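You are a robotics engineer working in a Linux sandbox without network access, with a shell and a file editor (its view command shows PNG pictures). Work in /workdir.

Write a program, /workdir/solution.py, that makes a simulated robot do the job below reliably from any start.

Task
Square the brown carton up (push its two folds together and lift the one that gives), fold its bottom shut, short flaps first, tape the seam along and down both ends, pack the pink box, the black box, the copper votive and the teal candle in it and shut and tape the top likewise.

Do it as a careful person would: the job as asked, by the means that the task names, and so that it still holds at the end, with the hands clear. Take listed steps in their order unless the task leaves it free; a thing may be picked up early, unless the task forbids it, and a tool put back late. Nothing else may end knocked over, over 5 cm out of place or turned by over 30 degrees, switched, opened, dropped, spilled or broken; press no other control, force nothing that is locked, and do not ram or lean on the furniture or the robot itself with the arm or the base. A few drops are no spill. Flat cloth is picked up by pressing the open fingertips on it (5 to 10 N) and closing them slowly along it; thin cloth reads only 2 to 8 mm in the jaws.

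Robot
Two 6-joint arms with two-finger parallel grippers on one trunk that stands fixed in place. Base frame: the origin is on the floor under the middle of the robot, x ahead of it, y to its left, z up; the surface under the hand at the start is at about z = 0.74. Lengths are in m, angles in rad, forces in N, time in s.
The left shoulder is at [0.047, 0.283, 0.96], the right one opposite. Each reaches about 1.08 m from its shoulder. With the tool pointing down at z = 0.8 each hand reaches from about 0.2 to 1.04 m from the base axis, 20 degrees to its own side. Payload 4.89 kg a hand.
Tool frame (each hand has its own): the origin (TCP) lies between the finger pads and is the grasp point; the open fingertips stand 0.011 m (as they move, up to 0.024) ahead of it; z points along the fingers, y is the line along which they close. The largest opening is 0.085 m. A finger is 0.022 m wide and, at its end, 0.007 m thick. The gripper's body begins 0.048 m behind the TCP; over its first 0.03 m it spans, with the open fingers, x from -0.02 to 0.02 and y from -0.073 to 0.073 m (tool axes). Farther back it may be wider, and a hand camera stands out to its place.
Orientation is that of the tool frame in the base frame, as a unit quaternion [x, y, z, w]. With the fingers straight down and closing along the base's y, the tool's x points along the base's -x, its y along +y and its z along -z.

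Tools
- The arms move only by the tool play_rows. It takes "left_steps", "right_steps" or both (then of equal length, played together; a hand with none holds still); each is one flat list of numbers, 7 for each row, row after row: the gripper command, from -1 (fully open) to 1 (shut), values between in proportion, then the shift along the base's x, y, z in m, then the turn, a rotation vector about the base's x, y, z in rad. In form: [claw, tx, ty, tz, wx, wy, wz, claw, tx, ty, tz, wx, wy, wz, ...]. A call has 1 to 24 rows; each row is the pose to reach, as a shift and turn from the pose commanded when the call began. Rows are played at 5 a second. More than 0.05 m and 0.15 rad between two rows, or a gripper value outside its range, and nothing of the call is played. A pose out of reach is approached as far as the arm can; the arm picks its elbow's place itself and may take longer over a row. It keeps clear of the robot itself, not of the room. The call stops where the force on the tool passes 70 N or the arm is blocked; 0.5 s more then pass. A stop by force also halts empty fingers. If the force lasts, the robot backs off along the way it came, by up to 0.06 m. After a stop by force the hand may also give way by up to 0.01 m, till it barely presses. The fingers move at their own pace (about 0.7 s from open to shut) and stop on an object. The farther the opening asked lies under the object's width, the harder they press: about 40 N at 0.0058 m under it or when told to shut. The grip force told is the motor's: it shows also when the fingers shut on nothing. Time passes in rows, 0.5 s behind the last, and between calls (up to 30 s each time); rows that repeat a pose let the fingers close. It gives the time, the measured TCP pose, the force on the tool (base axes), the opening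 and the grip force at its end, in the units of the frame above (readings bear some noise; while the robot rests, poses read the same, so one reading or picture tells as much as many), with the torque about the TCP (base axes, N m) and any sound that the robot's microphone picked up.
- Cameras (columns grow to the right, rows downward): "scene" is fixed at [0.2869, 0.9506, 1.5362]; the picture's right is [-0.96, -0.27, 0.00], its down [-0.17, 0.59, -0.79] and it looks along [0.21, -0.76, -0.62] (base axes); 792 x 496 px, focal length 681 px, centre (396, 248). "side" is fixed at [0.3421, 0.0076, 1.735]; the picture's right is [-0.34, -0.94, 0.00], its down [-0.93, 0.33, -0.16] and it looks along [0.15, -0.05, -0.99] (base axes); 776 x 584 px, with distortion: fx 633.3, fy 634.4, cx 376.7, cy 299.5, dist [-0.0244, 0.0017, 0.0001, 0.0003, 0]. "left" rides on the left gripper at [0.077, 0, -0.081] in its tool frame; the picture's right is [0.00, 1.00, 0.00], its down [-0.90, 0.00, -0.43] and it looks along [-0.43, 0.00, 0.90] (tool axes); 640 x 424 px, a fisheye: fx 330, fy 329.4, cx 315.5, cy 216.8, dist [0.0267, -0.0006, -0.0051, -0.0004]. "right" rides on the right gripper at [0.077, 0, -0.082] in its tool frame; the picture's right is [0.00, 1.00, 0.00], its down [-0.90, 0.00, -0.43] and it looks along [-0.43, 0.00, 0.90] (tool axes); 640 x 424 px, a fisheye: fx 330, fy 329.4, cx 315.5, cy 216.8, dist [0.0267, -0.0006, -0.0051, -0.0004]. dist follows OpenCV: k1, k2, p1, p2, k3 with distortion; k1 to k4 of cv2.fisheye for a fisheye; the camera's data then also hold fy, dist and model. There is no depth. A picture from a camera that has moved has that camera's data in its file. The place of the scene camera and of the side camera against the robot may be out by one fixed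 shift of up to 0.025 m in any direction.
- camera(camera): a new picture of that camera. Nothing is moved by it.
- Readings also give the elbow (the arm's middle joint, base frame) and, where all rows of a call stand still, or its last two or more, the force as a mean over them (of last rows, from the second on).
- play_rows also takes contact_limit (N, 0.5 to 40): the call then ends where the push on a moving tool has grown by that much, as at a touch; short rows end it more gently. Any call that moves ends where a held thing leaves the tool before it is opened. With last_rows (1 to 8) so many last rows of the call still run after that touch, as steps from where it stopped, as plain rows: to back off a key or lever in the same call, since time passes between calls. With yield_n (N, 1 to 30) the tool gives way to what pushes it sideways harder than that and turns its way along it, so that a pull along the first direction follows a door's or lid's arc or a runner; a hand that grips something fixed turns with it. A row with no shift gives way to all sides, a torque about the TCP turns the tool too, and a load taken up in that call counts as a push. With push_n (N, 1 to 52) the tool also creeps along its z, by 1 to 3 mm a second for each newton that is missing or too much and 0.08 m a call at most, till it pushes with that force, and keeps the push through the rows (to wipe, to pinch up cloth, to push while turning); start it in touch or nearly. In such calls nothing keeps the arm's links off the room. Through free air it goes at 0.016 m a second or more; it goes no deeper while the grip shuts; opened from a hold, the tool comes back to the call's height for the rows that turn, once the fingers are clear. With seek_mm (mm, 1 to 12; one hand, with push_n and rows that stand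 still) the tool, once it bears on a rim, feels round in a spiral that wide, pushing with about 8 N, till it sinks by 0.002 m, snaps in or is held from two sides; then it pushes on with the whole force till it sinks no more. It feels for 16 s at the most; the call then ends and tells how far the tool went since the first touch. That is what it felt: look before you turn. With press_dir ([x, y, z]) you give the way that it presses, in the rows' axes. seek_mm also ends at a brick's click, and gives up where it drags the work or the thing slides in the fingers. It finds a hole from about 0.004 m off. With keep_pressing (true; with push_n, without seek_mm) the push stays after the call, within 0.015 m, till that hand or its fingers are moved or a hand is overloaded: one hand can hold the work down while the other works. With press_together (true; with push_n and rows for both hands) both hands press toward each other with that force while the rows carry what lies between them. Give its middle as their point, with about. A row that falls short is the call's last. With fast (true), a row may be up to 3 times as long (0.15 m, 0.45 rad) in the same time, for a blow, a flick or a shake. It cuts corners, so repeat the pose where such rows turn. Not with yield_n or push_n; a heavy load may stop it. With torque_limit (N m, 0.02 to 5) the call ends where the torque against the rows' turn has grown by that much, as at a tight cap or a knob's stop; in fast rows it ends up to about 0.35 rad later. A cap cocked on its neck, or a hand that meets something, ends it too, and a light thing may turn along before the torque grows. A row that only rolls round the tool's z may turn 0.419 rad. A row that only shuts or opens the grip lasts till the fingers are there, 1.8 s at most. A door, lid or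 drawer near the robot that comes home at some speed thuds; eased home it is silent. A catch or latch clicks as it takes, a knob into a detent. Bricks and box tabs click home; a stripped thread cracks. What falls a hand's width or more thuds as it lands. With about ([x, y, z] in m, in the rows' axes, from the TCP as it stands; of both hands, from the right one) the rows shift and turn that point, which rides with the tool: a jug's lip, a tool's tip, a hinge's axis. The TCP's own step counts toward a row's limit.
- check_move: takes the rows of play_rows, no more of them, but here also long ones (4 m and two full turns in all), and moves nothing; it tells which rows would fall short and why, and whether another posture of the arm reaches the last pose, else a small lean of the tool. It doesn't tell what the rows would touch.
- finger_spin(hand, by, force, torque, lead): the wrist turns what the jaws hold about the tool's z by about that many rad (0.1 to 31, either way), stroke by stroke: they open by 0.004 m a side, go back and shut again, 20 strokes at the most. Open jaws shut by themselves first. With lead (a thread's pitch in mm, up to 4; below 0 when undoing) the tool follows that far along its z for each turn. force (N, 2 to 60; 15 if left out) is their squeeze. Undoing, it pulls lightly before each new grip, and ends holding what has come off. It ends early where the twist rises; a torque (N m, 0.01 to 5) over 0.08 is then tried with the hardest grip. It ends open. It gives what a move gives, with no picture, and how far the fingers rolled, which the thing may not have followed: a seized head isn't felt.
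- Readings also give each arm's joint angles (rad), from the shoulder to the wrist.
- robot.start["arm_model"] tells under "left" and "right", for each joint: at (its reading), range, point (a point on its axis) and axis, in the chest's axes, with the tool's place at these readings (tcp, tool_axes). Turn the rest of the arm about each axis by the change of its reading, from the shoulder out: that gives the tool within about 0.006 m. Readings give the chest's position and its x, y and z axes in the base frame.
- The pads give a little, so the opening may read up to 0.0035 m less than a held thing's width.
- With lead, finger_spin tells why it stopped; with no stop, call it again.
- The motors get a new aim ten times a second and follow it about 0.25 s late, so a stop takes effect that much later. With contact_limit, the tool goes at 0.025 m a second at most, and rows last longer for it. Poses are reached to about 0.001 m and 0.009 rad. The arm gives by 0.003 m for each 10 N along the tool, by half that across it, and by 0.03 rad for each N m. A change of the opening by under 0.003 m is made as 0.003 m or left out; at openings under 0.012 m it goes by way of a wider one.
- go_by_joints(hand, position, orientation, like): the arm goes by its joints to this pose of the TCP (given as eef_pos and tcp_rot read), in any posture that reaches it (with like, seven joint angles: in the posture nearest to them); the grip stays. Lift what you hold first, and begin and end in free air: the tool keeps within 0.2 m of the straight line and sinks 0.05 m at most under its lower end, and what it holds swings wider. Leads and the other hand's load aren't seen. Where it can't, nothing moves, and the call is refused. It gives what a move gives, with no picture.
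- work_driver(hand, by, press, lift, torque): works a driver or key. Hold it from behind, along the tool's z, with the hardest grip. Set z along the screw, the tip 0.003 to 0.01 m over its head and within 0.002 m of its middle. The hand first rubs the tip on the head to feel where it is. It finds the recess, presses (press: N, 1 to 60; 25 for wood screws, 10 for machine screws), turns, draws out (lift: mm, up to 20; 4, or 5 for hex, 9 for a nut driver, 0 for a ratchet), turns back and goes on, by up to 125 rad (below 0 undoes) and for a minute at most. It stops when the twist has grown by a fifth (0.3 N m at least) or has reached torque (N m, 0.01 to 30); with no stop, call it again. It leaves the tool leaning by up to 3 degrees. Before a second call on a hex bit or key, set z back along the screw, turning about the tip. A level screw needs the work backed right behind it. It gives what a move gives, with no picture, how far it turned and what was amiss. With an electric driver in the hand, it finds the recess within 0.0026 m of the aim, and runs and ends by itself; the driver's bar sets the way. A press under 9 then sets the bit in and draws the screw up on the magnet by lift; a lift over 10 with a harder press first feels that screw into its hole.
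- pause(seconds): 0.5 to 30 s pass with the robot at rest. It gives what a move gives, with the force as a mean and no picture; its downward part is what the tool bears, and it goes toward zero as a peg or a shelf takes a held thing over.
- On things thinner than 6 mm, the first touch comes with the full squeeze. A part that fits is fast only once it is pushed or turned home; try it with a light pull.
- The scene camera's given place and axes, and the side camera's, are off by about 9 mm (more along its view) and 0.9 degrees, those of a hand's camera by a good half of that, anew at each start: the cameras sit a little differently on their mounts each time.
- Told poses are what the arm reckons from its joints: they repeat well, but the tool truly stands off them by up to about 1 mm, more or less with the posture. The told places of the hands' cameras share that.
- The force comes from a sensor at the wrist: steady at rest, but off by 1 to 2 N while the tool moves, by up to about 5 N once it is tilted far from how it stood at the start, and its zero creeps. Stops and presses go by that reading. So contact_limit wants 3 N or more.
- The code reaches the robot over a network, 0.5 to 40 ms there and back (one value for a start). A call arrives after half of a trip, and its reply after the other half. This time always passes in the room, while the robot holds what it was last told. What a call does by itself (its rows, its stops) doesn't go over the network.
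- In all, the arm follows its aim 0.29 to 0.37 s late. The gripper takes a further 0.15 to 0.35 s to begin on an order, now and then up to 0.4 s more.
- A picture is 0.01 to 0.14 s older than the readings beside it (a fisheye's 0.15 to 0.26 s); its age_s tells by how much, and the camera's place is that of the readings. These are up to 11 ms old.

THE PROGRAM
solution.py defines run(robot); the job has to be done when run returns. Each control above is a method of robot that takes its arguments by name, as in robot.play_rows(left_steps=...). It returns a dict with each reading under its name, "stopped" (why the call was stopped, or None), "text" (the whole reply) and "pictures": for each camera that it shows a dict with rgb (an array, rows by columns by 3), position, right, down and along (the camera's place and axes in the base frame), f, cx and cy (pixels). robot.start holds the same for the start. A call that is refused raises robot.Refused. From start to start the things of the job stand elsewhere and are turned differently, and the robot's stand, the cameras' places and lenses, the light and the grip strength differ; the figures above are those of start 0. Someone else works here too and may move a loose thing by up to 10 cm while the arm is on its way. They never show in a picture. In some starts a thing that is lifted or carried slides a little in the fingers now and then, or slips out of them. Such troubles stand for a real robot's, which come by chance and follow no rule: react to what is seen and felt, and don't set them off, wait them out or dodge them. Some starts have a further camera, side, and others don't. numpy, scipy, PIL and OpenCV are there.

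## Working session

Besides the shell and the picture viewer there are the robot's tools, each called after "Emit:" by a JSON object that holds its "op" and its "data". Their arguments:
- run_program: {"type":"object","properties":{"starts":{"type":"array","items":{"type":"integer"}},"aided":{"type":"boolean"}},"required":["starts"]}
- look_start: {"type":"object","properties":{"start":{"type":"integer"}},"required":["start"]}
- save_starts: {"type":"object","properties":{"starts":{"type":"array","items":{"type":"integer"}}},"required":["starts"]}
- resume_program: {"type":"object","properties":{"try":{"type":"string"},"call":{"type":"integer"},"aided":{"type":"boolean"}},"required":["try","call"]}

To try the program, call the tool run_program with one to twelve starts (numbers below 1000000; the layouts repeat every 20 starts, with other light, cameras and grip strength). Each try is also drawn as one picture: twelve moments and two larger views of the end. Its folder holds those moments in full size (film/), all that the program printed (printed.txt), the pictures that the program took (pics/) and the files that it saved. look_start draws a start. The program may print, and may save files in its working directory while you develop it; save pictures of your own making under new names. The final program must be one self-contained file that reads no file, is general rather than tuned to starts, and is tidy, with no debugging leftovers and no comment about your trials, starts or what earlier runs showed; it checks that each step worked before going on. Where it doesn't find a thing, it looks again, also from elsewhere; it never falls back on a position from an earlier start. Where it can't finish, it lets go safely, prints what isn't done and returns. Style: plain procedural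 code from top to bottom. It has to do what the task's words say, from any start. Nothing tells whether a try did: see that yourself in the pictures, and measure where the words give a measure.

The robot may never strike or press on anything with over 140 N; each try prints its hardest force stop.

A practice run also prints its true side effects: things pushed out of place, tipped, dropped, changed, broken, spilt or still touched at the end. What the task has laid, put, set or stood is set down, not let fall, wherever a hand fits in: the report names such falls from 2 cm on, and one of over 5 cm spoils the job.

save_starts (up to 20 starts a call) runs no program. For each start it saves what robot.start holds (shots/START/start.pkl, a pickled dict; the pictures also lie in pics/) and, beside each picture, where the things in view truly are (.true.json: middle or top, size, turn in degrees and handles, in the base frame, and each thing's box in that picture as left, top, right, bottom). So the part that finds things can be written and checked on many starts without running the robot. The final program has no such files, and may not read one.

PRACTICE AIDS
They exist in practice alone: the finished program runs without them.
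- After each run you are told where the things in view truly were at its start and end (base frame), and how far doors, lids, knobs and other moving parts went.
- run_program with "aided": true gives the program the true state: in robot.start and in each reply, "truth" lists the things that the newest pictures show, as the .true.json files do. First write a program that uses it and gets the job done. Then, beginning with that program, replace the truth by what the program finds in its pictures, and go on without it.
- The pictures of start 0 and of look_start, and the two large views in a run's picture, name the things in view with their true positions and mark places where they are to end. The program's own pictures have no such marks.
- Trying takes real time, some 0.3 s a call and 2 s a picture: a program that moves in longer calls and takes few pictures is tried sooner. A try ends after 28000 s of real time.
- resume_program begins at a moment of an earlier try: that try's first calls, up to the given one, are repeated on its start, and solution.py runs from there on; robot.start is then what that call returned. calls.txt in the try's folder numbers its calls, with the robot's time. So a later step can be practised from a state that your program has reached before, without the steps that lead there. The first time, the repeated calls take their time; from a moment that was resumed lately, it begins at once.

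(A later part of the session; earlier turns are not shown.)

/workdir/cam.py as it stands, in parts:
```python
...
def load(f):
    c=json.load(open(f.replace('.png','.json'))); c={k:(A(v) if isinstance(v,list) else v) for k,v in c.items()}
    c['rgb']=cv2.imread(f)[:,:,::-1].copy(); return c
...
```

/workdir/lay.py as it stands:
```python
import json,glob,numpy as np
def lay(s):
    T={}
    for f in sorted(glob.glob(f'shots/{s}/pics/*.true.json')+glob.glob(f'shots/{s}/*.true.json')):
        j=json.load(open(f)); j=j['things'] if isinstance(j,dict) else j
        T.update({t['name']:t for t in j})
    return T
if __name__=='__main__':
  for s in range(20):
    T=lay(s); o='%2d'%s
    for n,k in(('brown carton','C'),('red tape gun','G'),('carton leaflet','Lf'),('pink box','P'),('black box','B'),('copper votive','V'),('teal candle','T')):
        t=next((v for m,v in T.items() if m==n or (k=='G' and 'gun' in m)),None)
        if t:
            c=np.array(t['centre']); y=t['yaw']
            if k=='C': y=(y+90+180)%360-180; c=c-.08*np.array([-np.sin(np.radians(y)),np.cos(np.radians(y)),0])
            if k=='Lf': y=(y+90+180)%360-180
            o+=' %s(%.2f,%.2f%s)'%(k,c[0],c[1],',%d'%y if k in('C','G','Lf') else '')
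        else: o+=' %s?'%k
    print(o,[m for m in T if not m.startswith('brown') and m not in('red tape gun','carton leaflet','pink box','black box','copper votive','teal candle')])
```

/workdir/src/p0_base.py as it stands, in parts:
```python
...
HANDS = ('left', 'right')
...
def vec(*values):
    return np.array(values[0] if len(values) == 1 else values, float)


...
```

```bash
cd /workdir && ./lg 035_start17 5 13 | cut -c1-180 | sed 's/>>.*90 //'
```

```text
 148.2 ===== 5 tape
 153.0 l[452,246,1087] F0,3,-4 o22g26 r[582,101,945] F0,-1,12 o61g3
 155.7 l[477,180,1088] F-1,4,-4 o22g25 r[582,101,945] F-1,-3,13 o61g4
 157.0 l[468,202,1148] F-1,0,-4 o22g25 
 161.6 l[312,-7,1110] F0,1,-4 o22g25 r[582,101,945] F-2,0,12 o61g4
 163.5 l[322,-2,1054] F-1,1,-4 o22g24 
 165.1 l[337,4,1054] F-4,0,-4 o22g25 r[582,102,945] F0,0,12 o61g3
 166.4 l[341,5,1054] F-6,-1,-4 o22g25 heard: rip
 167.6 
 168.9 l[344,6,1054] F-6,-1,-4 o22g26 
 170.1 
 171.3 l[347,7,1054] F-6,-1,-4 o23g26 
 172.6 r[582,102,945] F2,1,12 o61g3
 175.4 l[348,8,1102] F-5,-1,-5 o23g26 heard: rip
 176.7 l[348,8,1106] F-5,-1,-3 o23g26 
 177.9 l[349,8,1108] F-5,-1,-1 o23g26 heard: rip
 179.2 l[349,9,1110] F-2,0,-4 o23g26 
 181.4 l[376,19,1120] F-6,-2,-2 o23g25 
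 182.7 l[376,18,1119] F-6,-2,0 o23g26 
 183.9 l[375,19,1118] F-7,-2,6 o23g26 
 185.2 l[376,19,1118] F-7,-2,4 o23g26 
 187.6 l[414,34,1124] F-6,-2,-2 o25g26 
 188.9 l[414,34,1123] F-6,-2,3 o25g26 
 192.1 l[471,56,1127] F-5,-1,9 o30g26 the right forearm leant on something,up to 8 N
 194.1 l[473,57,1126] F0,0,4 o22g25 
 195.7 r[622,-2,979] F1,1,0 o67
 198.1 r[528,-5,970] F0,2,1 o0
 200.2 r[528,-5,944] F-2,1,19 o0
 201.4 
 204.1 l[528,78,1126] F-1,0,3 o22g25 heard: snap
 207.5 l[613,111,1123] F-1,1,2 o22g25 
 208.8 
 211.6 l[672,133,1106] F-1,0,1 o22g25 
 212.9 l[673,134,1106] F0,0,4 o22g26 
 215.7 l[726,154,1077] F0,1,3 o22g26 
 217.8 l[753,165,1076] F0,1,-4 o22g25 
 219.0 l[753,165,1070] F0,1,-4 o22g25 
 220.2 l[748,163,1070] F4,2,-3 o22g25 r[528,-6,944] F-3,0,21 o0
 221.5 l[746,162,1071] F5,2,-3 o22g25 
 224.3 l[746,162,1021] F4,2,-4 o22g25 r[528,-6,944] F-2,1,19 o0
 224.3 near,top,far -0.106 0.004 0.109
 226.4 l[725,155,1037] F4,3,-5 o22g25 
 228.0 l[713,150,1046] F5,2,-4 o22g25 
 229.7 l[701,145,1053] F4,2,-3 o22g25 
 231.3 l[689,140,1060] F6,3,0 o22g26 
 233.9 l[737,159,1144] F0,1,-5 o22g25 
 235.4 r[529,-32,1026] F0,2,0 o0
 235.4 ===== 6 return
 239.2 l[577,211,1269] F0,0,-3 o22g24 
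 242.6 l[499,382,939] F0,0,-3 o22g25 
 245.7 l[497,380,789] F0,0,-3 o22g25 
 247.1 l[497,381,778] F0,0,-1 o22g25 @ 1 (left hand): TOUCH
 249.2 l[497,381,778] F0,0,1 o61 
 250.6 l[479,379,874] F0,0,0 o61 
 253.7 l[459,186,1129] F0,0,0 o61 r[460,-34,1129] F-1,1,0 o0
253.7 pic 0 left [0.49,0.152,0.871] -160.0 90 bbf=89 fbf=89 ftf=1 lbf=89 lw=90 rbf=89
253.7 pic 1 right [0.49,0.152,0.871] -160.0 90 bbf=89 btf=1 fbf=89 ftf=1 lbf=89 lw=90 rbf=89
 253.7 bottom shut [ 0.519 0.076 20.682 0.262 90. 90. 90.001 86.444] 0.619 0.701
 253.7 ===== 7 flip
 258.5 l[525,179,1141] F-1,0,1 o61 r[573,-88,1130] F0,1,1 o60
 261.9 l[468,200,934] F0,0,0 o61 r[563,-51,934] F0,2,1 o60
 263.8 l[474,184,874] F-1,1,1 o61 r[557,-34,874] F0,2,1 o60
 265.4 l[479,172,874] F-3,6,0 o61 r[553,-23,874] F2,-4,1 o60
 265.4 squeeze 5.776
 270.1 l[531,192,910] F-1,5,-1 o61 r[589,-9,909] F3,-2,0 o60
 272.1 l[531,192,854] F-2,6,0 o61 r[589,-8,854] F3,-3,1 o60
 274.2 l[517,239,934] F0,0,-1 o61 r[602,-55,934] F2,2,-1 o60
 278.4 l[450,202,1115] F0,1,-1 o61 r[514,-45,1112] F1,1,0 o60
 282.3 l[456,191,1129] F-1,0,0 o61 r[457,-30,1128] F-1,0,1 o60
282.3 pic 2 left [0.534,0.17,0.849] 106.0 89 bbf=89 btf=1 fbf=89 ftf=1 lbf=89 lw=90 rbf=89
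282.3 pic 3 right
 282.3 bottom shut [ 0.535 0.086 21.411 3.147 90. 82.41 90. 90. ] 0.312 0.469
 282.3 on end [ 0.521 0.08 16.736 -3.669 90. 90.124 90. 90. ] 0.703 0.776
 287.3 l[574,226,1096] F-1,0,1 o61 r[534,-26,1103] F0,1,1 o60
 291.2 l[505,216,912] F0,0,1 o61 r[582,-42,913] F0,2,2 o60
 293.0 l[510,199,853] F-1,0,1 o61 r[577,-25,853] F0,2,2 o60
 294.7 l[513,187,853] F-2,4,0 o61 r[574,-13,852] F1,-2,1 o60
 294.7 squeeze 3.941
 299.1 l[496,181,882] F0,5,-1 o61 r[553,-20,881] F3,-2,0 o60
 301.4 l[495,181,811] F-1,5,-1 o61 r[553,-20,810] F3,-2,-1 o60
 303.4 l[482,228,891] F0,1,0 o61 r[566,-66,891] F2,2,0 o60
 307.9 l[526,149,1175] F0,1,0 o61 r[522,31,1014] F1,2,0 o60
 311.9 l[456,190,1128] F0,0,0 o61 r[457,-30,1128] F0,1,0 o60
311.9 pic 4 left [0.497,0.157,0.797] 16.0 92 bbf=88 btf=1 fbf=88 ftf=1 lbf=89 lw=90 rbf=89
311.9 pic 5 right [0.497,0.157,0.797] 16.0 92 bbf=88 btf=1 fbf=88 ftf=1 lbf=89 lw=90
 311.9 on end [ 0.509 0.076 16.398 -2.341 90. 88.182 90. 89.882] 0.393 0.369
 311.9 open [ 0.52 0.078 16.119 0.528 0.487 2.159 1.054 2.344] 0.436 0.601
 311.9 ===== 8 splay
 316.9 l[598,122,976] F0,0,0 o0 r[441,35,977] F-1,0,1 o0
 318.1 l[598,121,931] F0,0,0 o0 r[441,35,931] F-1,0,1 o0
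 321.2 l[661,139,918] F-3,-1,1 o0 r[378,16,918] F2,2,2 o0
 323.2 l[598,121,976] F0,0,0 o0 r[441,35,976] F-1,0,0 o0
 327.4 l[530,146,980] F0,0,0 o0 r[508,10,980] F0,1,1 o0
 328.7 l[531,146,935] F0,0,0 o0 r[509,10,934] F0,1,1 o0
 331.7 l[513,209,922] F0,-5,2 o0 r[526,-53,922] F-1,6,2 o0
 333.8 l[531,146,980] F0,0,0 o0 r[508,10,980] F0,0,0 o0
 336.3 l[456,188,1129] F0,0,0 o0 r[457,-31,1129] F-1,0,0 o0
336.3 pic 6 left [0.496,0.159,0.794] 18.0 90 bbf=88 btf=-23 fbf=88 ftf=-17 lbf=89 ltf=-21 lw=90 rtf=-20
336.3 pic 7 right
 336.3 splayed [ 0.523 0.082 18.34 0.935 -17.928 -18.664 -23.059 -21.988] 0.362 0.513
 336.3 ===== 9 pack
 338.4 l[487,220,1154] F0,0,0 o0 
 338.4 grasp pink box (0.569 -0.148 0.740 | 170.4) 0.01
 342.1 r[567,-148,870] F0,0,0 o64
342.1 pic 8 right [0.496,0.159,0.794] 18.0 90 bbf=88 btf=-23 ftf=-17 lbf=89 ltf=-21 lw=90 rbf=89 rtf=-20
 342.1 pink box [ 0.57 -0.148 170.852] 0.706 0.975
 343.2 r[568,-148,834] F-1,0,0 o64
 346.1 r[569,-148,779] F-1,0,1 o64
 348.1 r[569,-148,779] F-2,0,1 o48g7
 350.1 r[569,-148,899] F-1,0,-1 o48g7
 353.9 r[656,-174,1110] F-1,0,0 o48g7
 357.3 r[547,120,996] F0,0,0 o48g7
 366.7 r[549,119,787] F-1,1,0 o48g7 @ 6 (right hand): TOUCH
 366.7 set down @ 6 (right hand): TOUCH
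 368.6 r[549,119,787] F-1,0,1 o56
 371.4 r[550,116,997] F0,1,0 o56
371.4 pic 9 right [0.495,0.16,0.792] 18.0 88 bbf=88 btf=-23 fbf=88 ftf=-17 ltf=-21 lw=90 rbf=89 rtf=-20
 371.4 grasp black box (0.550 -0.244 0.740 | 129.6) 0.036
 374.9 r[616,-130,972] F-1,0,0 o61
 378.2 r[548,-242,862] F-1,0,1 o61
378.2 pic 10 right [0.495,0.16,0.792] 18.0 88 bbf=88 btf=-23 ftf=-17 lbf=89 ltf=-21 lw=90 rbf=89 rtf=-20
 378.2 black box [ 0.55 -0.245 130.987] 0.649 0.848
 379.3 r[550,-244,825] F0,0,0 o61
 382.2 r[550,-244,771] F-1,0,0 o61
 384.0 r[550,-244,771] F-1,0,1 o44g7
 386.1 r[550,-244,890] F-1,0,-1 o44g7
 389.3 r[498,42,988] F-1,0,0 o44g7
 398.7 r[498,42,778] F-1,0,0 o44g7 @ 6 (right hand): TOUCH
 398.7 set down @ 6 (right hand): TOUCH
 400.6 r[498,43,779] F0,1,0 o53
 403.4 r[497,45,988] F-1,1,0 o53
403.4 pic 11 right [0.496,0.158,0.797] 18.0 92 bbf=88 btf=-23 fbf=88 ftf=-17 lbf=89 ltf=-21 lw=90 rtf=-20
 403.4 grasp copper votive (0.395 -0.100 0.740 | -150.0) 0.028
 408.0 r[400,-2,1274] F-2,0,1 o67
 412.0 r[391,-101,888] F-1,1,0 o67
412.0 pic 12 right [0.496,0.158,0.797] 18.0 92 bbf=88 btf=-23 fbf=88 ftf=-17 lbf=89 ltf=-21 lw=90 rbf=89 rtf=-20
 412.0 copper votive [ 0.395 -0.099 1.99 ] 0.909 0.792
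 413.2 r[392,-101,851] F-1,0,0 o67
 416.1 r[392,-101,796] F-1,1,0 o66
 418.1 r[392,-101,796] F-1,0,1 o49g18
 420.2 r[391,-101,917] F-1,1,-1 o49g18
 425.2 r[572,52,1014] F-1,-1,0 o49g18
 434.6 r[573,51,804] F0,0,0 o49g17 @ 6 (right hand): TOUCH
 434.6 set down @ 6 (right hand): TOUCH
 436.4 r[573,51,804] F-1,0,1 o59
 439.3 r[570,58,1014] F-1,0,0 o59
439.3 pic 13 right [0.496,0.158,0.797] 18.0 92 bbf=88 btf=-23 fbf=88 ftf=-17 ltf=-21 lw=90 rbf=89 rtf=-20
 439.3 grasp teal candle (0.367 -0.261 0.740 | 180.0) 0.04
 442.8 r[362,-261,894] F-1,0,1 o64
442.8 pic 14 right [0.496,0.158,0.797] 18.0 92 bbf=88 btf=-23 fbf=88 ftf=-17 lbf=89 ltf=-21 lw=90 rtf=-20
 442.8 teal candle [ 0.367 -0.262 15.36 ] 0.78 0.739
 444.0 r[362,-263,857] F0,0,0 o64
 446.9 r[363,-263,802] F-1,0,1 o64
 448.7 r[363,-263,803] F-1,1,4 o48g18
 450.7 r[362,-263,923] F-1,1,-1 o48g17
 455.3 r[473,110,1020] F0,0,-1 o48g18
 464.7 r[473,110,811] F0,1,0 o48g18 @ 6 (right hand): TOUCH
 464.7 set down @ 6 (right hand): TOUCH
 466.5 r[473,110,811] F0,0,0 o56
 469.4 r[475,104,1021] F0,1,0 o56
469.4 pic 15 right [0.495,0.16,0.792] 18.0 89 bbf=88 btf=-23 fbf=88 ftf=-17 lbf=89 ltf=-21 lw=90 rtf=-20
 471.9 l[459,192,1129] F0,0,0 o0 r[459,-29,1129] F-1,1,0 o56
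471.9 pic 16 left
471.9 pic 17 right
 471.9 splayed [ 0.521 0.083 18.148 -0.055 -19.031 -18.549 -22.129 -20.318] 0.428 0.48
 474.8 l[361,126,1198] F0,0,0 o0 r[327,-31,1164] F-1,0,0 o56
474.8 pic 18 left [0.495,0.16,0.792] 18.0 89 btf=-23 ftf=-17 lbf=89 ltf=-21 lw=90 rtf=-20
474.8 pic 19 right
 474.8 splayed [ 0.521 0.084 18.352 0.24 -15.143 -19.051 -22.238 -21.196] 0.532 0.661
 474.8 ===== 10 fold
 479.2 l[676,167,970] F0,0,0 o0 r[351,60,974] F-2,0,1 o0
 480.4 l[675,167,921] F1,0,0 o0 r[351,59,923] F-2,0,1 o0
 485.1 l[588,138,868] F-2,0,6 o0 r[440,88,871] F0,0,7 o0
 486.5 r[418,81,920] F-1,0,0 o0
 488.8 r[479,49,912] F0,1,0 o85
 492.0 l[588,138,866] F1,0,1 o0 r[528,66,853] F-2,0,6 o86g2
 493.3 l[626,151,936] F0,0,-1 o0 
 496.5 l[427,223,967] F0,0,0 o0 
 498.0 l[430,213,922] F0,1,0 o0 
 502.6 l[462,119,869] F0,-3,9 o0 r[528,65,852] F-1,0,4 o86
 504.5 r[527,65,961] F0,0,-1 o85
 505.7 l[462,120,869] F-1,-2,14 o0 
 507.0 l[462,120,869] F-1,-3,19 o0 
 508.2 
 512.7 r[614,13,971] F0,0,0 o60
 513.9 r[615,14,911] F0,1,0 o60
 518.6 l[462,120,868] F-1,1,20 o0 r[585,105,866] F1,-3,9 o61g3
 520.4 l[445,168,942] F-1,0,0 o0 
 522.9 l[458,195,1129] F0,0,0 o0 
522.9 pic 20 left [0.495,0.161,0.792] 19.0 90 bbf=90 btf=90 fbf=90 ftf=90 lbf=89 ltf=89 rbf=89 rtf=89
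 525.4 l[567,254,1102] F-1,0,0 o0 
525.4 pic 21 left
 525.4 top shut [ 0.524 0.083 19.193 0.548 90. 89.859 90. 90. ] 0.635 0.876
 525.4 ===== 11 gun
 525.4 gun slant 25
 530.0 l[472,378,874] F0,0,1 o60 
530.0 pic 22 left [0.495,0.161,0.792] 19.0 90 bbf=90 btf=90 fbf=90 ftf=90 ltf=89 rbf=89 rtf=89
 530.0 gun [0.546 0.405 6.114] 0.796 0.878
 531.4 l[478,379,809] F-1,0,1 o60 r[584,106,866] F-1,-2,8 o61g2
 533.8 l[496,381,768] F0,0,1 o60 
 535.8 l[496,381,768] F0,0,1 o22g8 
 538.3 l[496,382,868] F-1,0,-4 o22g10 r[585,106,869] F0,-2,6 o61g2 @ 8 (left hand): the held thing left the tool
 540.1 l[496,382,868] F0,0,0 o60 
 541.6 l[480,380,964] F-1,0,0 o60 
 541.6 gun slant 25
 543.2 l[471,378,874] F-1,0,1 o60 
543.2 pic 23 left [0.495,0.161,0.792] 19.0 90 bbf=90 btf=86 fbf=90 ftf=86 ltf=89 rbf=89 rtf=89
 543.2 gun [0.516 0.391 2.41 ] 0.83 0.798
 543.2 gun slant 25
 544.6 l[440,370,873] F0,0,1 o60 
544.6 pic 24 left
 544.6 gun [0.515 0.39 2.363] 0.867 0.878
 546.0 l[444,370,810] F-1,0,1 o60 
 548.5 l[463,370,769] F0,0,1 o60 
 550.9 l[463,370,769] F0,0,1 o22g8 
 554.4 l[463,370,939] F0,0,-4 o22g10 
 556.2 
 556.2 ===== 12 tape
 562.0 l[458,253,1011] F0,2,-4 o22g25 
 564.4 l[482,188,1011] F0,4,-4 o22g24 
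 565.6 l[474,211,1071] F0,0,-4 o22g24 
 569.7 l[261,77,1350] F0,0,-3 o22g25 
 573.6 l[311,8,1033] F0,1,-4 o22g25 
 575.4 l[319,11,977] F0,1,-3 o22g25 
 577.1 l[335,17,977] F-3,0,-4 o22g25 
 578.3 l[338,18,977] F-5,-1,-4 o22g25 r[585,106,869] F2,-1,6 o60 heard: rip
 579.6 l[340,18,977] F-6,-2,-3 o22g25 
 582.4 l[340,19,1027] F-5,0,-2 o22g26 heard: rip,rip
 583.7 l[341,19,1030] F-3,0,-1 o22g25 
 584.9 l[342,19,1031] F-3,0,-4 o22g25 
 586.2 l[342,19,1034] F-2,0,-3 o22g25 
 587.4 l[342,19,1036] F-1,1,-3 o22g25 
 589.7 l[370,28,1046] F-6,-1,0 o22g25 
 590.9 l[370,29,1045] F-7,-1,2 o22g25 r[585,107,869] F2,1,5 o61
 592.2 
 593.4 l[369,29,1042] F-6,-1,2 o22g26 
 594.7 l[370,28,1041] F-6,-1,0 o22g25 
 597.1 l[408,42,1047] F-6,-2,0 o24g26 
 598.4 l[408,42,1047] F-6,-2,5 o24g26 
 601.8 l[469,63,1047] F-10,-4,1 o30g26 
 603.1 l[469,63,1047] F-10,-4,3 o30g26 
 604.3 
 605.6 
 606.8 l[470,63,1046] F-10,-4,6 o30g26 
 608.0 l[470,63,1046] F-10,-4,4 o30g26 
 610.1 l[472,64,1044] F0,0,-4 o22g26 r[621,2,906] F0,1,-1 o67
 612.7 r[526,2,897] F1,2,0 o0
 614.7 r[526,2,864] F0,1,1 o0
 616.0 
 617.2 l[472,65,1042] F0,1,-4 o22g26 
 618.5 l[472,64,1040] F0,1,-4 o22g25 
 621.1 l[528,84,1040] F-2,0,-4 o22g26 
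 622.4 l[528,85,1037] F-2,0,-4 o22g26 
 623.6 
 627.0 l[614,114,1032] F-6,0,-4 o23g26 
 628.3 l[614,114,1030] F-6,0,-4 o23g26 
 629.5 
 632.4 l[673,134,1012] F-7,0,-3 o25g25 
 633.6 l[673,135,1009] F-7,0,-3 o25g26 
 634.9 
 637.7 l[728,153,981] F-6,0,-1 o26g26 
 639.0 l[729,154,979] F-4,0,2 o26g26 
 640.8 l[751,162,980] F-2,0,3 o27g26 
 642.0 l[754,163,979] F-1,0,4 o27g26 
 643.3 l[756,164,980] F-1,0,3 o27g25 
 644.5 l[760,165,980] F-1,0,3 o27g26 
 645.8 l[762,166,979] F-1,0,4 o27g26 
 647.0 l[765,166,979] F-1,0,4 o27g26 
 648.3 l[768,168,980] F-1,0,4 o27g26 
 649.5 l[771,169,980] F0,0,4 o27g26 
 650.8 l[774,170,979] F-1,0,3 o27g26 
 652.0 l[775,170,975] F1,1,6 o27g25 
 653.3 l[768,169,974] F1,1,6 o27g26 
 654.5 l[762,166,975] F1,2,6 o27g26 
 655.8 
 658.6 l[761,165,926] F0,1,7 o34g26 
 658.6 near,top,far -0.111 -0.018 0.123
 660.7 l[739,158,942] F-2,2,7 o35g26 heard: snap
 663.5 l[796,177,1024] F-1,0,0 o22g23 heard: rip,rip
 665.0 r[526,-25,954] F0,2,0 o0
 665.0 ===== 13 return
 668.5 l[630,270,1044] F0,0,-4 o22g25 heard: rip,snap
 671.7 l[464,370,940] F0,0,-3 o22g26 
 675.0 l[464,370,790] F0,0,0 o22g26 
 676.4 l[464,370,778] F-1,0,0 o22g25 @ 1 (left hand): TOUCH
 678.5 l[464,370,778] F0,0,1 o61 
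 679.9 l[446,369,874] F-1,0,0 o61 
 683.0 l[460,193,1129] F0,0,0 o61 r[461,-27,1129] F0,0,0 o0
683.0 pic 25 left [0.701,0.247,0.792] -2.0 90 btf=90 ftf=89 lbf=89 ltf=89 lw=89 rtf=89
683.0 pic 26 right
 683.0 top shut [ 0.699 0.167 -1.659 -1.281 90. 89.733 90. 88.68 ] 0.195 0.904
```

```bash
cd /workdir && grep -n "def lay_tape" -A5 src/p7_job.py | head; grep -n "heard" src/*.py | cut -c1-160; sed -n 1,41p src/p2_see.py; sed -n 65,110p src/p2_see.py; grep -h "TRUE" runs/026_start17/log.txt | sed -n 14,30p | cut -c1-170
```

```text
320:def lay_tape(hinge):
321-    """Roll the tape up the near end, along the seam and down the far end, and cut it."""
322-    frame = W['things']['carton']
323-    ahead = frame[:3, 0]
324-
325-    def roll(*points, step=0.006):
src/p0_base.py:153:        W['heard'] += [line for line in reply['text'].split('\n') if line.startswith('heard')]
src/p1_arm.py:180:    W.update(robot=robot, at={}, aim={}, grip={}, load={}, heard=[], base={}, limits={}, mount={}, askew={}, things={})
src/p7_job.py:361:    W['heard'] = []
src/p7_job.py:364:        if 'snap' in ' '.join(W['heard']):
# ---------------------------------------------------------------- the hand cameras

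def camera_pose(picture):
    axes = np.c_[picture['right'], picture['down'], picture['along']]
    return pose(picture['position'], Rotation.from_matrix(axes).as_matrix())


def viewpoint(hand, eye, target, toward):
    """The tool pose from which the hand's camera looks at target, with its picture's foot toward that side."""
    along = unit(vec(target) - eye)
    down = unit(toward - along * (toward @ along))
    return pose(eye, np.c_[np.cross(down, along), down, along]) @ inv(W['mount'][hand])


def fisheye(view, angle):
    return angle * np.polyval([*view['dist'][::-1], 1], angle * angle)


def project(view, points):
    local = apply(inv(view['told'] @ W['askew'][view['hand']]), points)
    radius = np.hypot(local[..., 0], local[..., 1]) + 1e-9
    scale = fisheye(view, np.minimum(np.arctan2(radius, local[..., 2]), 1.5)) / radius
    return local[..., :2] * scale[..., None] * view['focal'] + view['centre']


def rays(view, pixels):
    """The directions of these pixels in the camera's own frame."""
    offset = (pixels - view['centre']) / view['focal']
    radius = norm(offset, axis=-1, keepdims=True) + 1e-9
    angle = np.interp(radius, fisheye(view, np.linspace(0, 1.5, 400)), np.linspace(0, 1.5, 400))
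    return np.concatenate([offset / radius * np.sin(angle), np.cos(angle)], -1)


def sample(image, pixels):
    """The image's values at these pixels; nan outside it."""
    rows = pixels.reshape(-1, pixels.shape[-2], 2).astype(np.float32)
    values = [cv2.remap(image, rows[i:i + 30000], None, cv2.INTER_LINEAR, borderValue=[np.nan] * 4)
              for i in range(0, len(rows), 30000)]
    return np.concatenate(values).reshape(pixels.shape[:-1] + image.shape[2:])




def look(hand):
    reply = W['robot'].camera(camera=hand)
    note(reply)
    return make_view(hand, reply['pictures'][hand])


def calibrate(views):
    """Find how each camera truly sits on its hand, from spots that several pictures show."""
    sift = cv2.SIFT_create(1500, contrastThreshold=0.02, enable_precise_upscale=True)
    spots = []
    for view in views:
        points, codes = sift.detectAndCompute(cv2.cvtColor(view['raw'], cv2.COLOR_RGB2GRAY),
                                              np.isfinite(view['colours'][..., 0]).astype(np.uint8))
        spots.append((rays(view, vec([point.pt for point in points])), codes))
    pairs = []
    for i, j in itertools.combinations(range(len(views)), 2):
        found = [(a.queryIdx, a.trainIdx) for a, b in cv2.BFMatcher().knnMatch(spots[i][1], spots[j][1], k=2)
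                 if a.distance < 0.75 * b.distance]
        if found:
            first, second = np.transpose(found)
            pairs.append((i, j, spots[i][0][first], spots[j][0][second]))

    def askew(values):
        return {hand: pose(v[:3], Rotation.from_rotvec(v[3:]).as_matrix()) for hand, v in zip(HANDS, values.reshape(2, 6))}

    def misses(values):
        mounts = askew(values)
        frames = [view['told'] @ mounts[view['hand']] for view in views]
        out = []
        for i, j, a, b in pairs:
            a, b, line = a @ frames[i][:3, :3].T, b @ frames[j][:3, :3].T, unit(frames[j][:3, 3] - frames[i][:3, 3])
            across = np.cross(a, line)
            out.append(np.sum(across * b, 1) / np.hypot(norm(across, axis=1), norm(np.cross(b, line), axis=1)))
        return np.concatenate(out) * 330

    values = np.zeros(12)
    for scale in (4, 1.5, 0.5):
        good = np.abs(misses(values)) < 4 * scale
        values = least_squares(lambda v: np.r_[misses(v)[good], v * np.tile(np.repeat([60, 30], 3), 2)], values,
                               loss='cauchy', f_scale=scale, x_scale=0.01).x
    W['askew'] = askew(values)
    return good.sum()


  84.9   pic 13 right TRUE [0.496, 0.16, 0.871] -163.0 90 bbf=0 btf=0 bw=91 fbf=0 ftf=0 lbf=0 lw=88 rbf=0 rtf=0 rw=88
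  84.9   pic 14 scene TRUE [0.496, 0.16, 0.871] -163.0 90 bbf=0 bw=91 fbf=0 ftf=0 lbf=0 ltf=0 lw=88 rbf=0 rtf=0 rw=88
  90.9   pic 15 scene TRUE [0.496, 0.16, 0.871] -163.0 90 bbf=0 bw=91 fbf=0 ftf=0 lbf=0 ltf=0 lw=88 rbf=0 rtf=0 rw=88
  92.0   pic 16 scene TRUE [0.494, 0.16, 0.871] -164.0 90 bbf=0 bw=89 fbf=0 ftf=0 lbf=82 ltf=0 lw=90 rbf=82 rtf=0 rw=90
  96.0   pic 17 scene TRUE [0.495, 0.159, 0.871] -163.0 90 bbf=0 btf=0 bw=90 fbf=0 ftf=0 lbf=82 ltf=0 lw=89 rbf=40 rw=89
  97.5   pic 18 scene TRUE [0.495, 0.158, 0.871] -163.0 90 bbf=0 bw=90 fbf=0 ftf=0 lbf=83 ltf=0 lw=89 rbf=40 rtf=0 rw=89
  99.8   pic 19 scene TRUE [0.496, 0.159, 0.871] -163.0 90 bbf=0 btf=0 bw=90 fbf=0 ftf=0 lbf=90 ltf=0 lw=89 rbf=91 rw=89
 103.0   pic 20 scene TRUE [0.496, 0.159, 0.871] -163.0 90 bbf=0 btf=0 bw=90 fbf=0 ftf=0 lbf=90 lw=89 rbf=91 rtf=0 rw=89
 104.3   pic 21 scene TRUE [0.496, 0.158, 0.871] -163.0 90 bbf=0 btf=0 bw=90 fbf=0 ftf=0 lbf=91 lw=89 rbf=91 rtf=0 rw=89
 107.5   pic 22 scene TRUE [0.496, 0.158, 0.871] -163.0 90 bbf=0 btf=0 bw=90 fbf=0 ftf=0 lbf=91 lw=89 rbf=91 rtf=0 rw=89
 109.0   pic 23 scene TRUE [0.496, 0.153, 0.871] -160.0 90 bbf=0 btf=1 bw=92 fbf=90 ftf=1 lbf=92 lw=87 rbf=92 rtf=0 rw=87
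 113.0   pic 24 scene TRUE [0.496, 0.153, 0.871] -160.0 90 bbf=0 btf=1 bw=92 fbf=90 ftf=1 lbf=89 lw=87 rbf=89 rtf=0 rw=87
 114.9   pic 25 scene TRUE [0.496, 0.153, 0.871] -160.0 90 bbf=0 btf=1 bw=92 fbf=90 ftf=1 lbf=90 lw=87 rbf=90 rtf=0 rw=87
 116.2   pic 26 scene TRUE [0.496, 0.153, 0.871] -160.0 90 bbf=0 btf=1 bw=92 fbf=90 ftf=2 lbf=90 lw=87 rbf=90 rtf=0 rw=87
 120.6   pic 27 scene TRUE [0.496, 0.153, 0.871] -160.0 90 bbf=0 bw=92 fbf=90 ftf=2 lbf=90 ltf=0 lw=87 rbf=90 rtf=0 rw=87
 121.9   pic 28 scene TRUE [0.495, 0.156, 0.871] -159.0 90 bbf=90 bw=92 fbf=90 ftf=2 lbf=90 ltf=0 lw=87 rbf=90 rtf=0 rw=87
 125.9   pic 29 scene TRUE [0.494, 0.157, 0.871] -159.0 90 bbf=90 btf=0 bw=92 fbf=90 ftf=3 lbf=89 ltf=0 lw=87 rbf=89 rw=87
```

```bash
cd /workdir && cat > /tmp/a.py <<'EOF'
exec(open('/workdir/dev.py').read())
for d in sorted(glob.glob('/workdir/runs/023_start1*'))+['/workdir/runs/026_start0','/workdir/runs/026_start17']:
    P=pickle.load(open(d+'/views.pkl','rb')); s=''
    for h in HANDS:
        Q=[p for p in P if 'reply' in p][:8 if '023' in d else 8]
        R=vec([p['at'][h][:3,:3] for p in Q]); F=vec([p['reply'][h+'_contact_force'] for p in Q])
        R0=np.diag([-1.,1,-1])
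        A=(R-R0).reshape(-1,3); b,*_=np.linalg.lstsq(A,F.ravel(),rcond=None); r1=(A@b-F.ravel()).std()
        A2=np.c_[A,R.reshape(-1,3)]; 
        A3=(R@R0.T@Z-Z).reshape(-1,1); m,*_=np.linalg.lstsq(A3,F.ravel(),rcond=None); r3=(A3@m-F.ravel()).std()
        s+=' | %s b=%s r=%.2f  m=%.1f r=%.2f raw=%.2f'%(h[0],b.round(1),r1,m[0],r3,F.std())
    print(d[-7:],s)
EOF
python3 /tmp/a.py
```

```text
start10  | l b=[ 0.3 -0.2  0.3] r=0.39  m=-0.2 r=0.40 raw=0.41 | r b=[ 0.5 -0.6 -3.7] r=0.69  m=3.3 r=0.72 raw=0.86
start11  | l b=[0.  0.3 0.4] r=0.33  m=-0.5 r=0.35 raw=0.36 | r b=[ 0.3 -0.1  0.5] r=0.32  m=-0.6 r=0.32 raw=0.33
start12  | l b=[-0.  -0.3 -1.2] r=0.75  m=1.4 r=0.75 raw=0.76 | r b=[0.3 0.  1.1] r=0.49  m=-1.1 r=0.49 raw=0.52
start13  | l b=[-0.1  0.4  1.7] r=0.38  m=-1.9 r=0.42 raw=0.48 | r b=[-0.   0.1 -0.2] r=0.33  m=0.3 r=0.33 raw=0.33
start14  | l b=[-0.   0.  -1.1] r=0.57  m=1.1 r=0.57 raw=0.60 | r b=[-0.1  0.3 -1.4] r=0.23  m=1.6 r=0.26 raw=0.35
start15  | l b=[0.2 0.1 1.9] r=0.68  m=-2.0 r=0.69 raw=0.75 | r b=[ 0.  -0.1 -1.8] r=0.20  m=1.7 r=0.22 raw=0.33
start16  | l b=[ 0.3  0.1 -1.3] r=0.32  m=1.2 r=0.33 raw=0.32 | r b=[0.3 0.5 1.2] r=0.41  m=-0.9 r=0.49 raw=0.50
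start17  | l b=[-0.1 -0.  -1.7] r=0.22  m=1.7 r=0.22 raw=0.35 | r b=[-0.3 -0.4 -1.4] r=0.41  m=1.2 r=0.47 raw=0.50
start18  | l b=[ 0.4 -0.2 -1.1] r=0.34  m=1.2 r=0.36 raw=0.36 | r b=[ 0.1 -0.2 -4.1] r=0.66  m=4.0 r=0.65 raw=0.85
start19  | l b=[-0.1  0.1 -1.8] r=0.37  m=1.7 r=0.37 raw=0.45 | r b=[-0.5 -0.8  1.3] r=0.99  m=-1.8 r=1.09 raw=1.12
_start0  | l b=[-0.2 -0.1  0.5] r=0.29  m=-0.4 r=0.30 raw=0.28 | r b=[-0.2  0.1  0.6] r=0.58  m=-0.5 r=0.59 raw=0.60
start17  | l b=[-0.2 -0.1 -1.6] r=0.20  m=1.7 r=0.21 raw=0.35 | r b=[-0.3 -0.3 -1.5] r=0.48  m=1.3 r=0.53 raw=0.57
```

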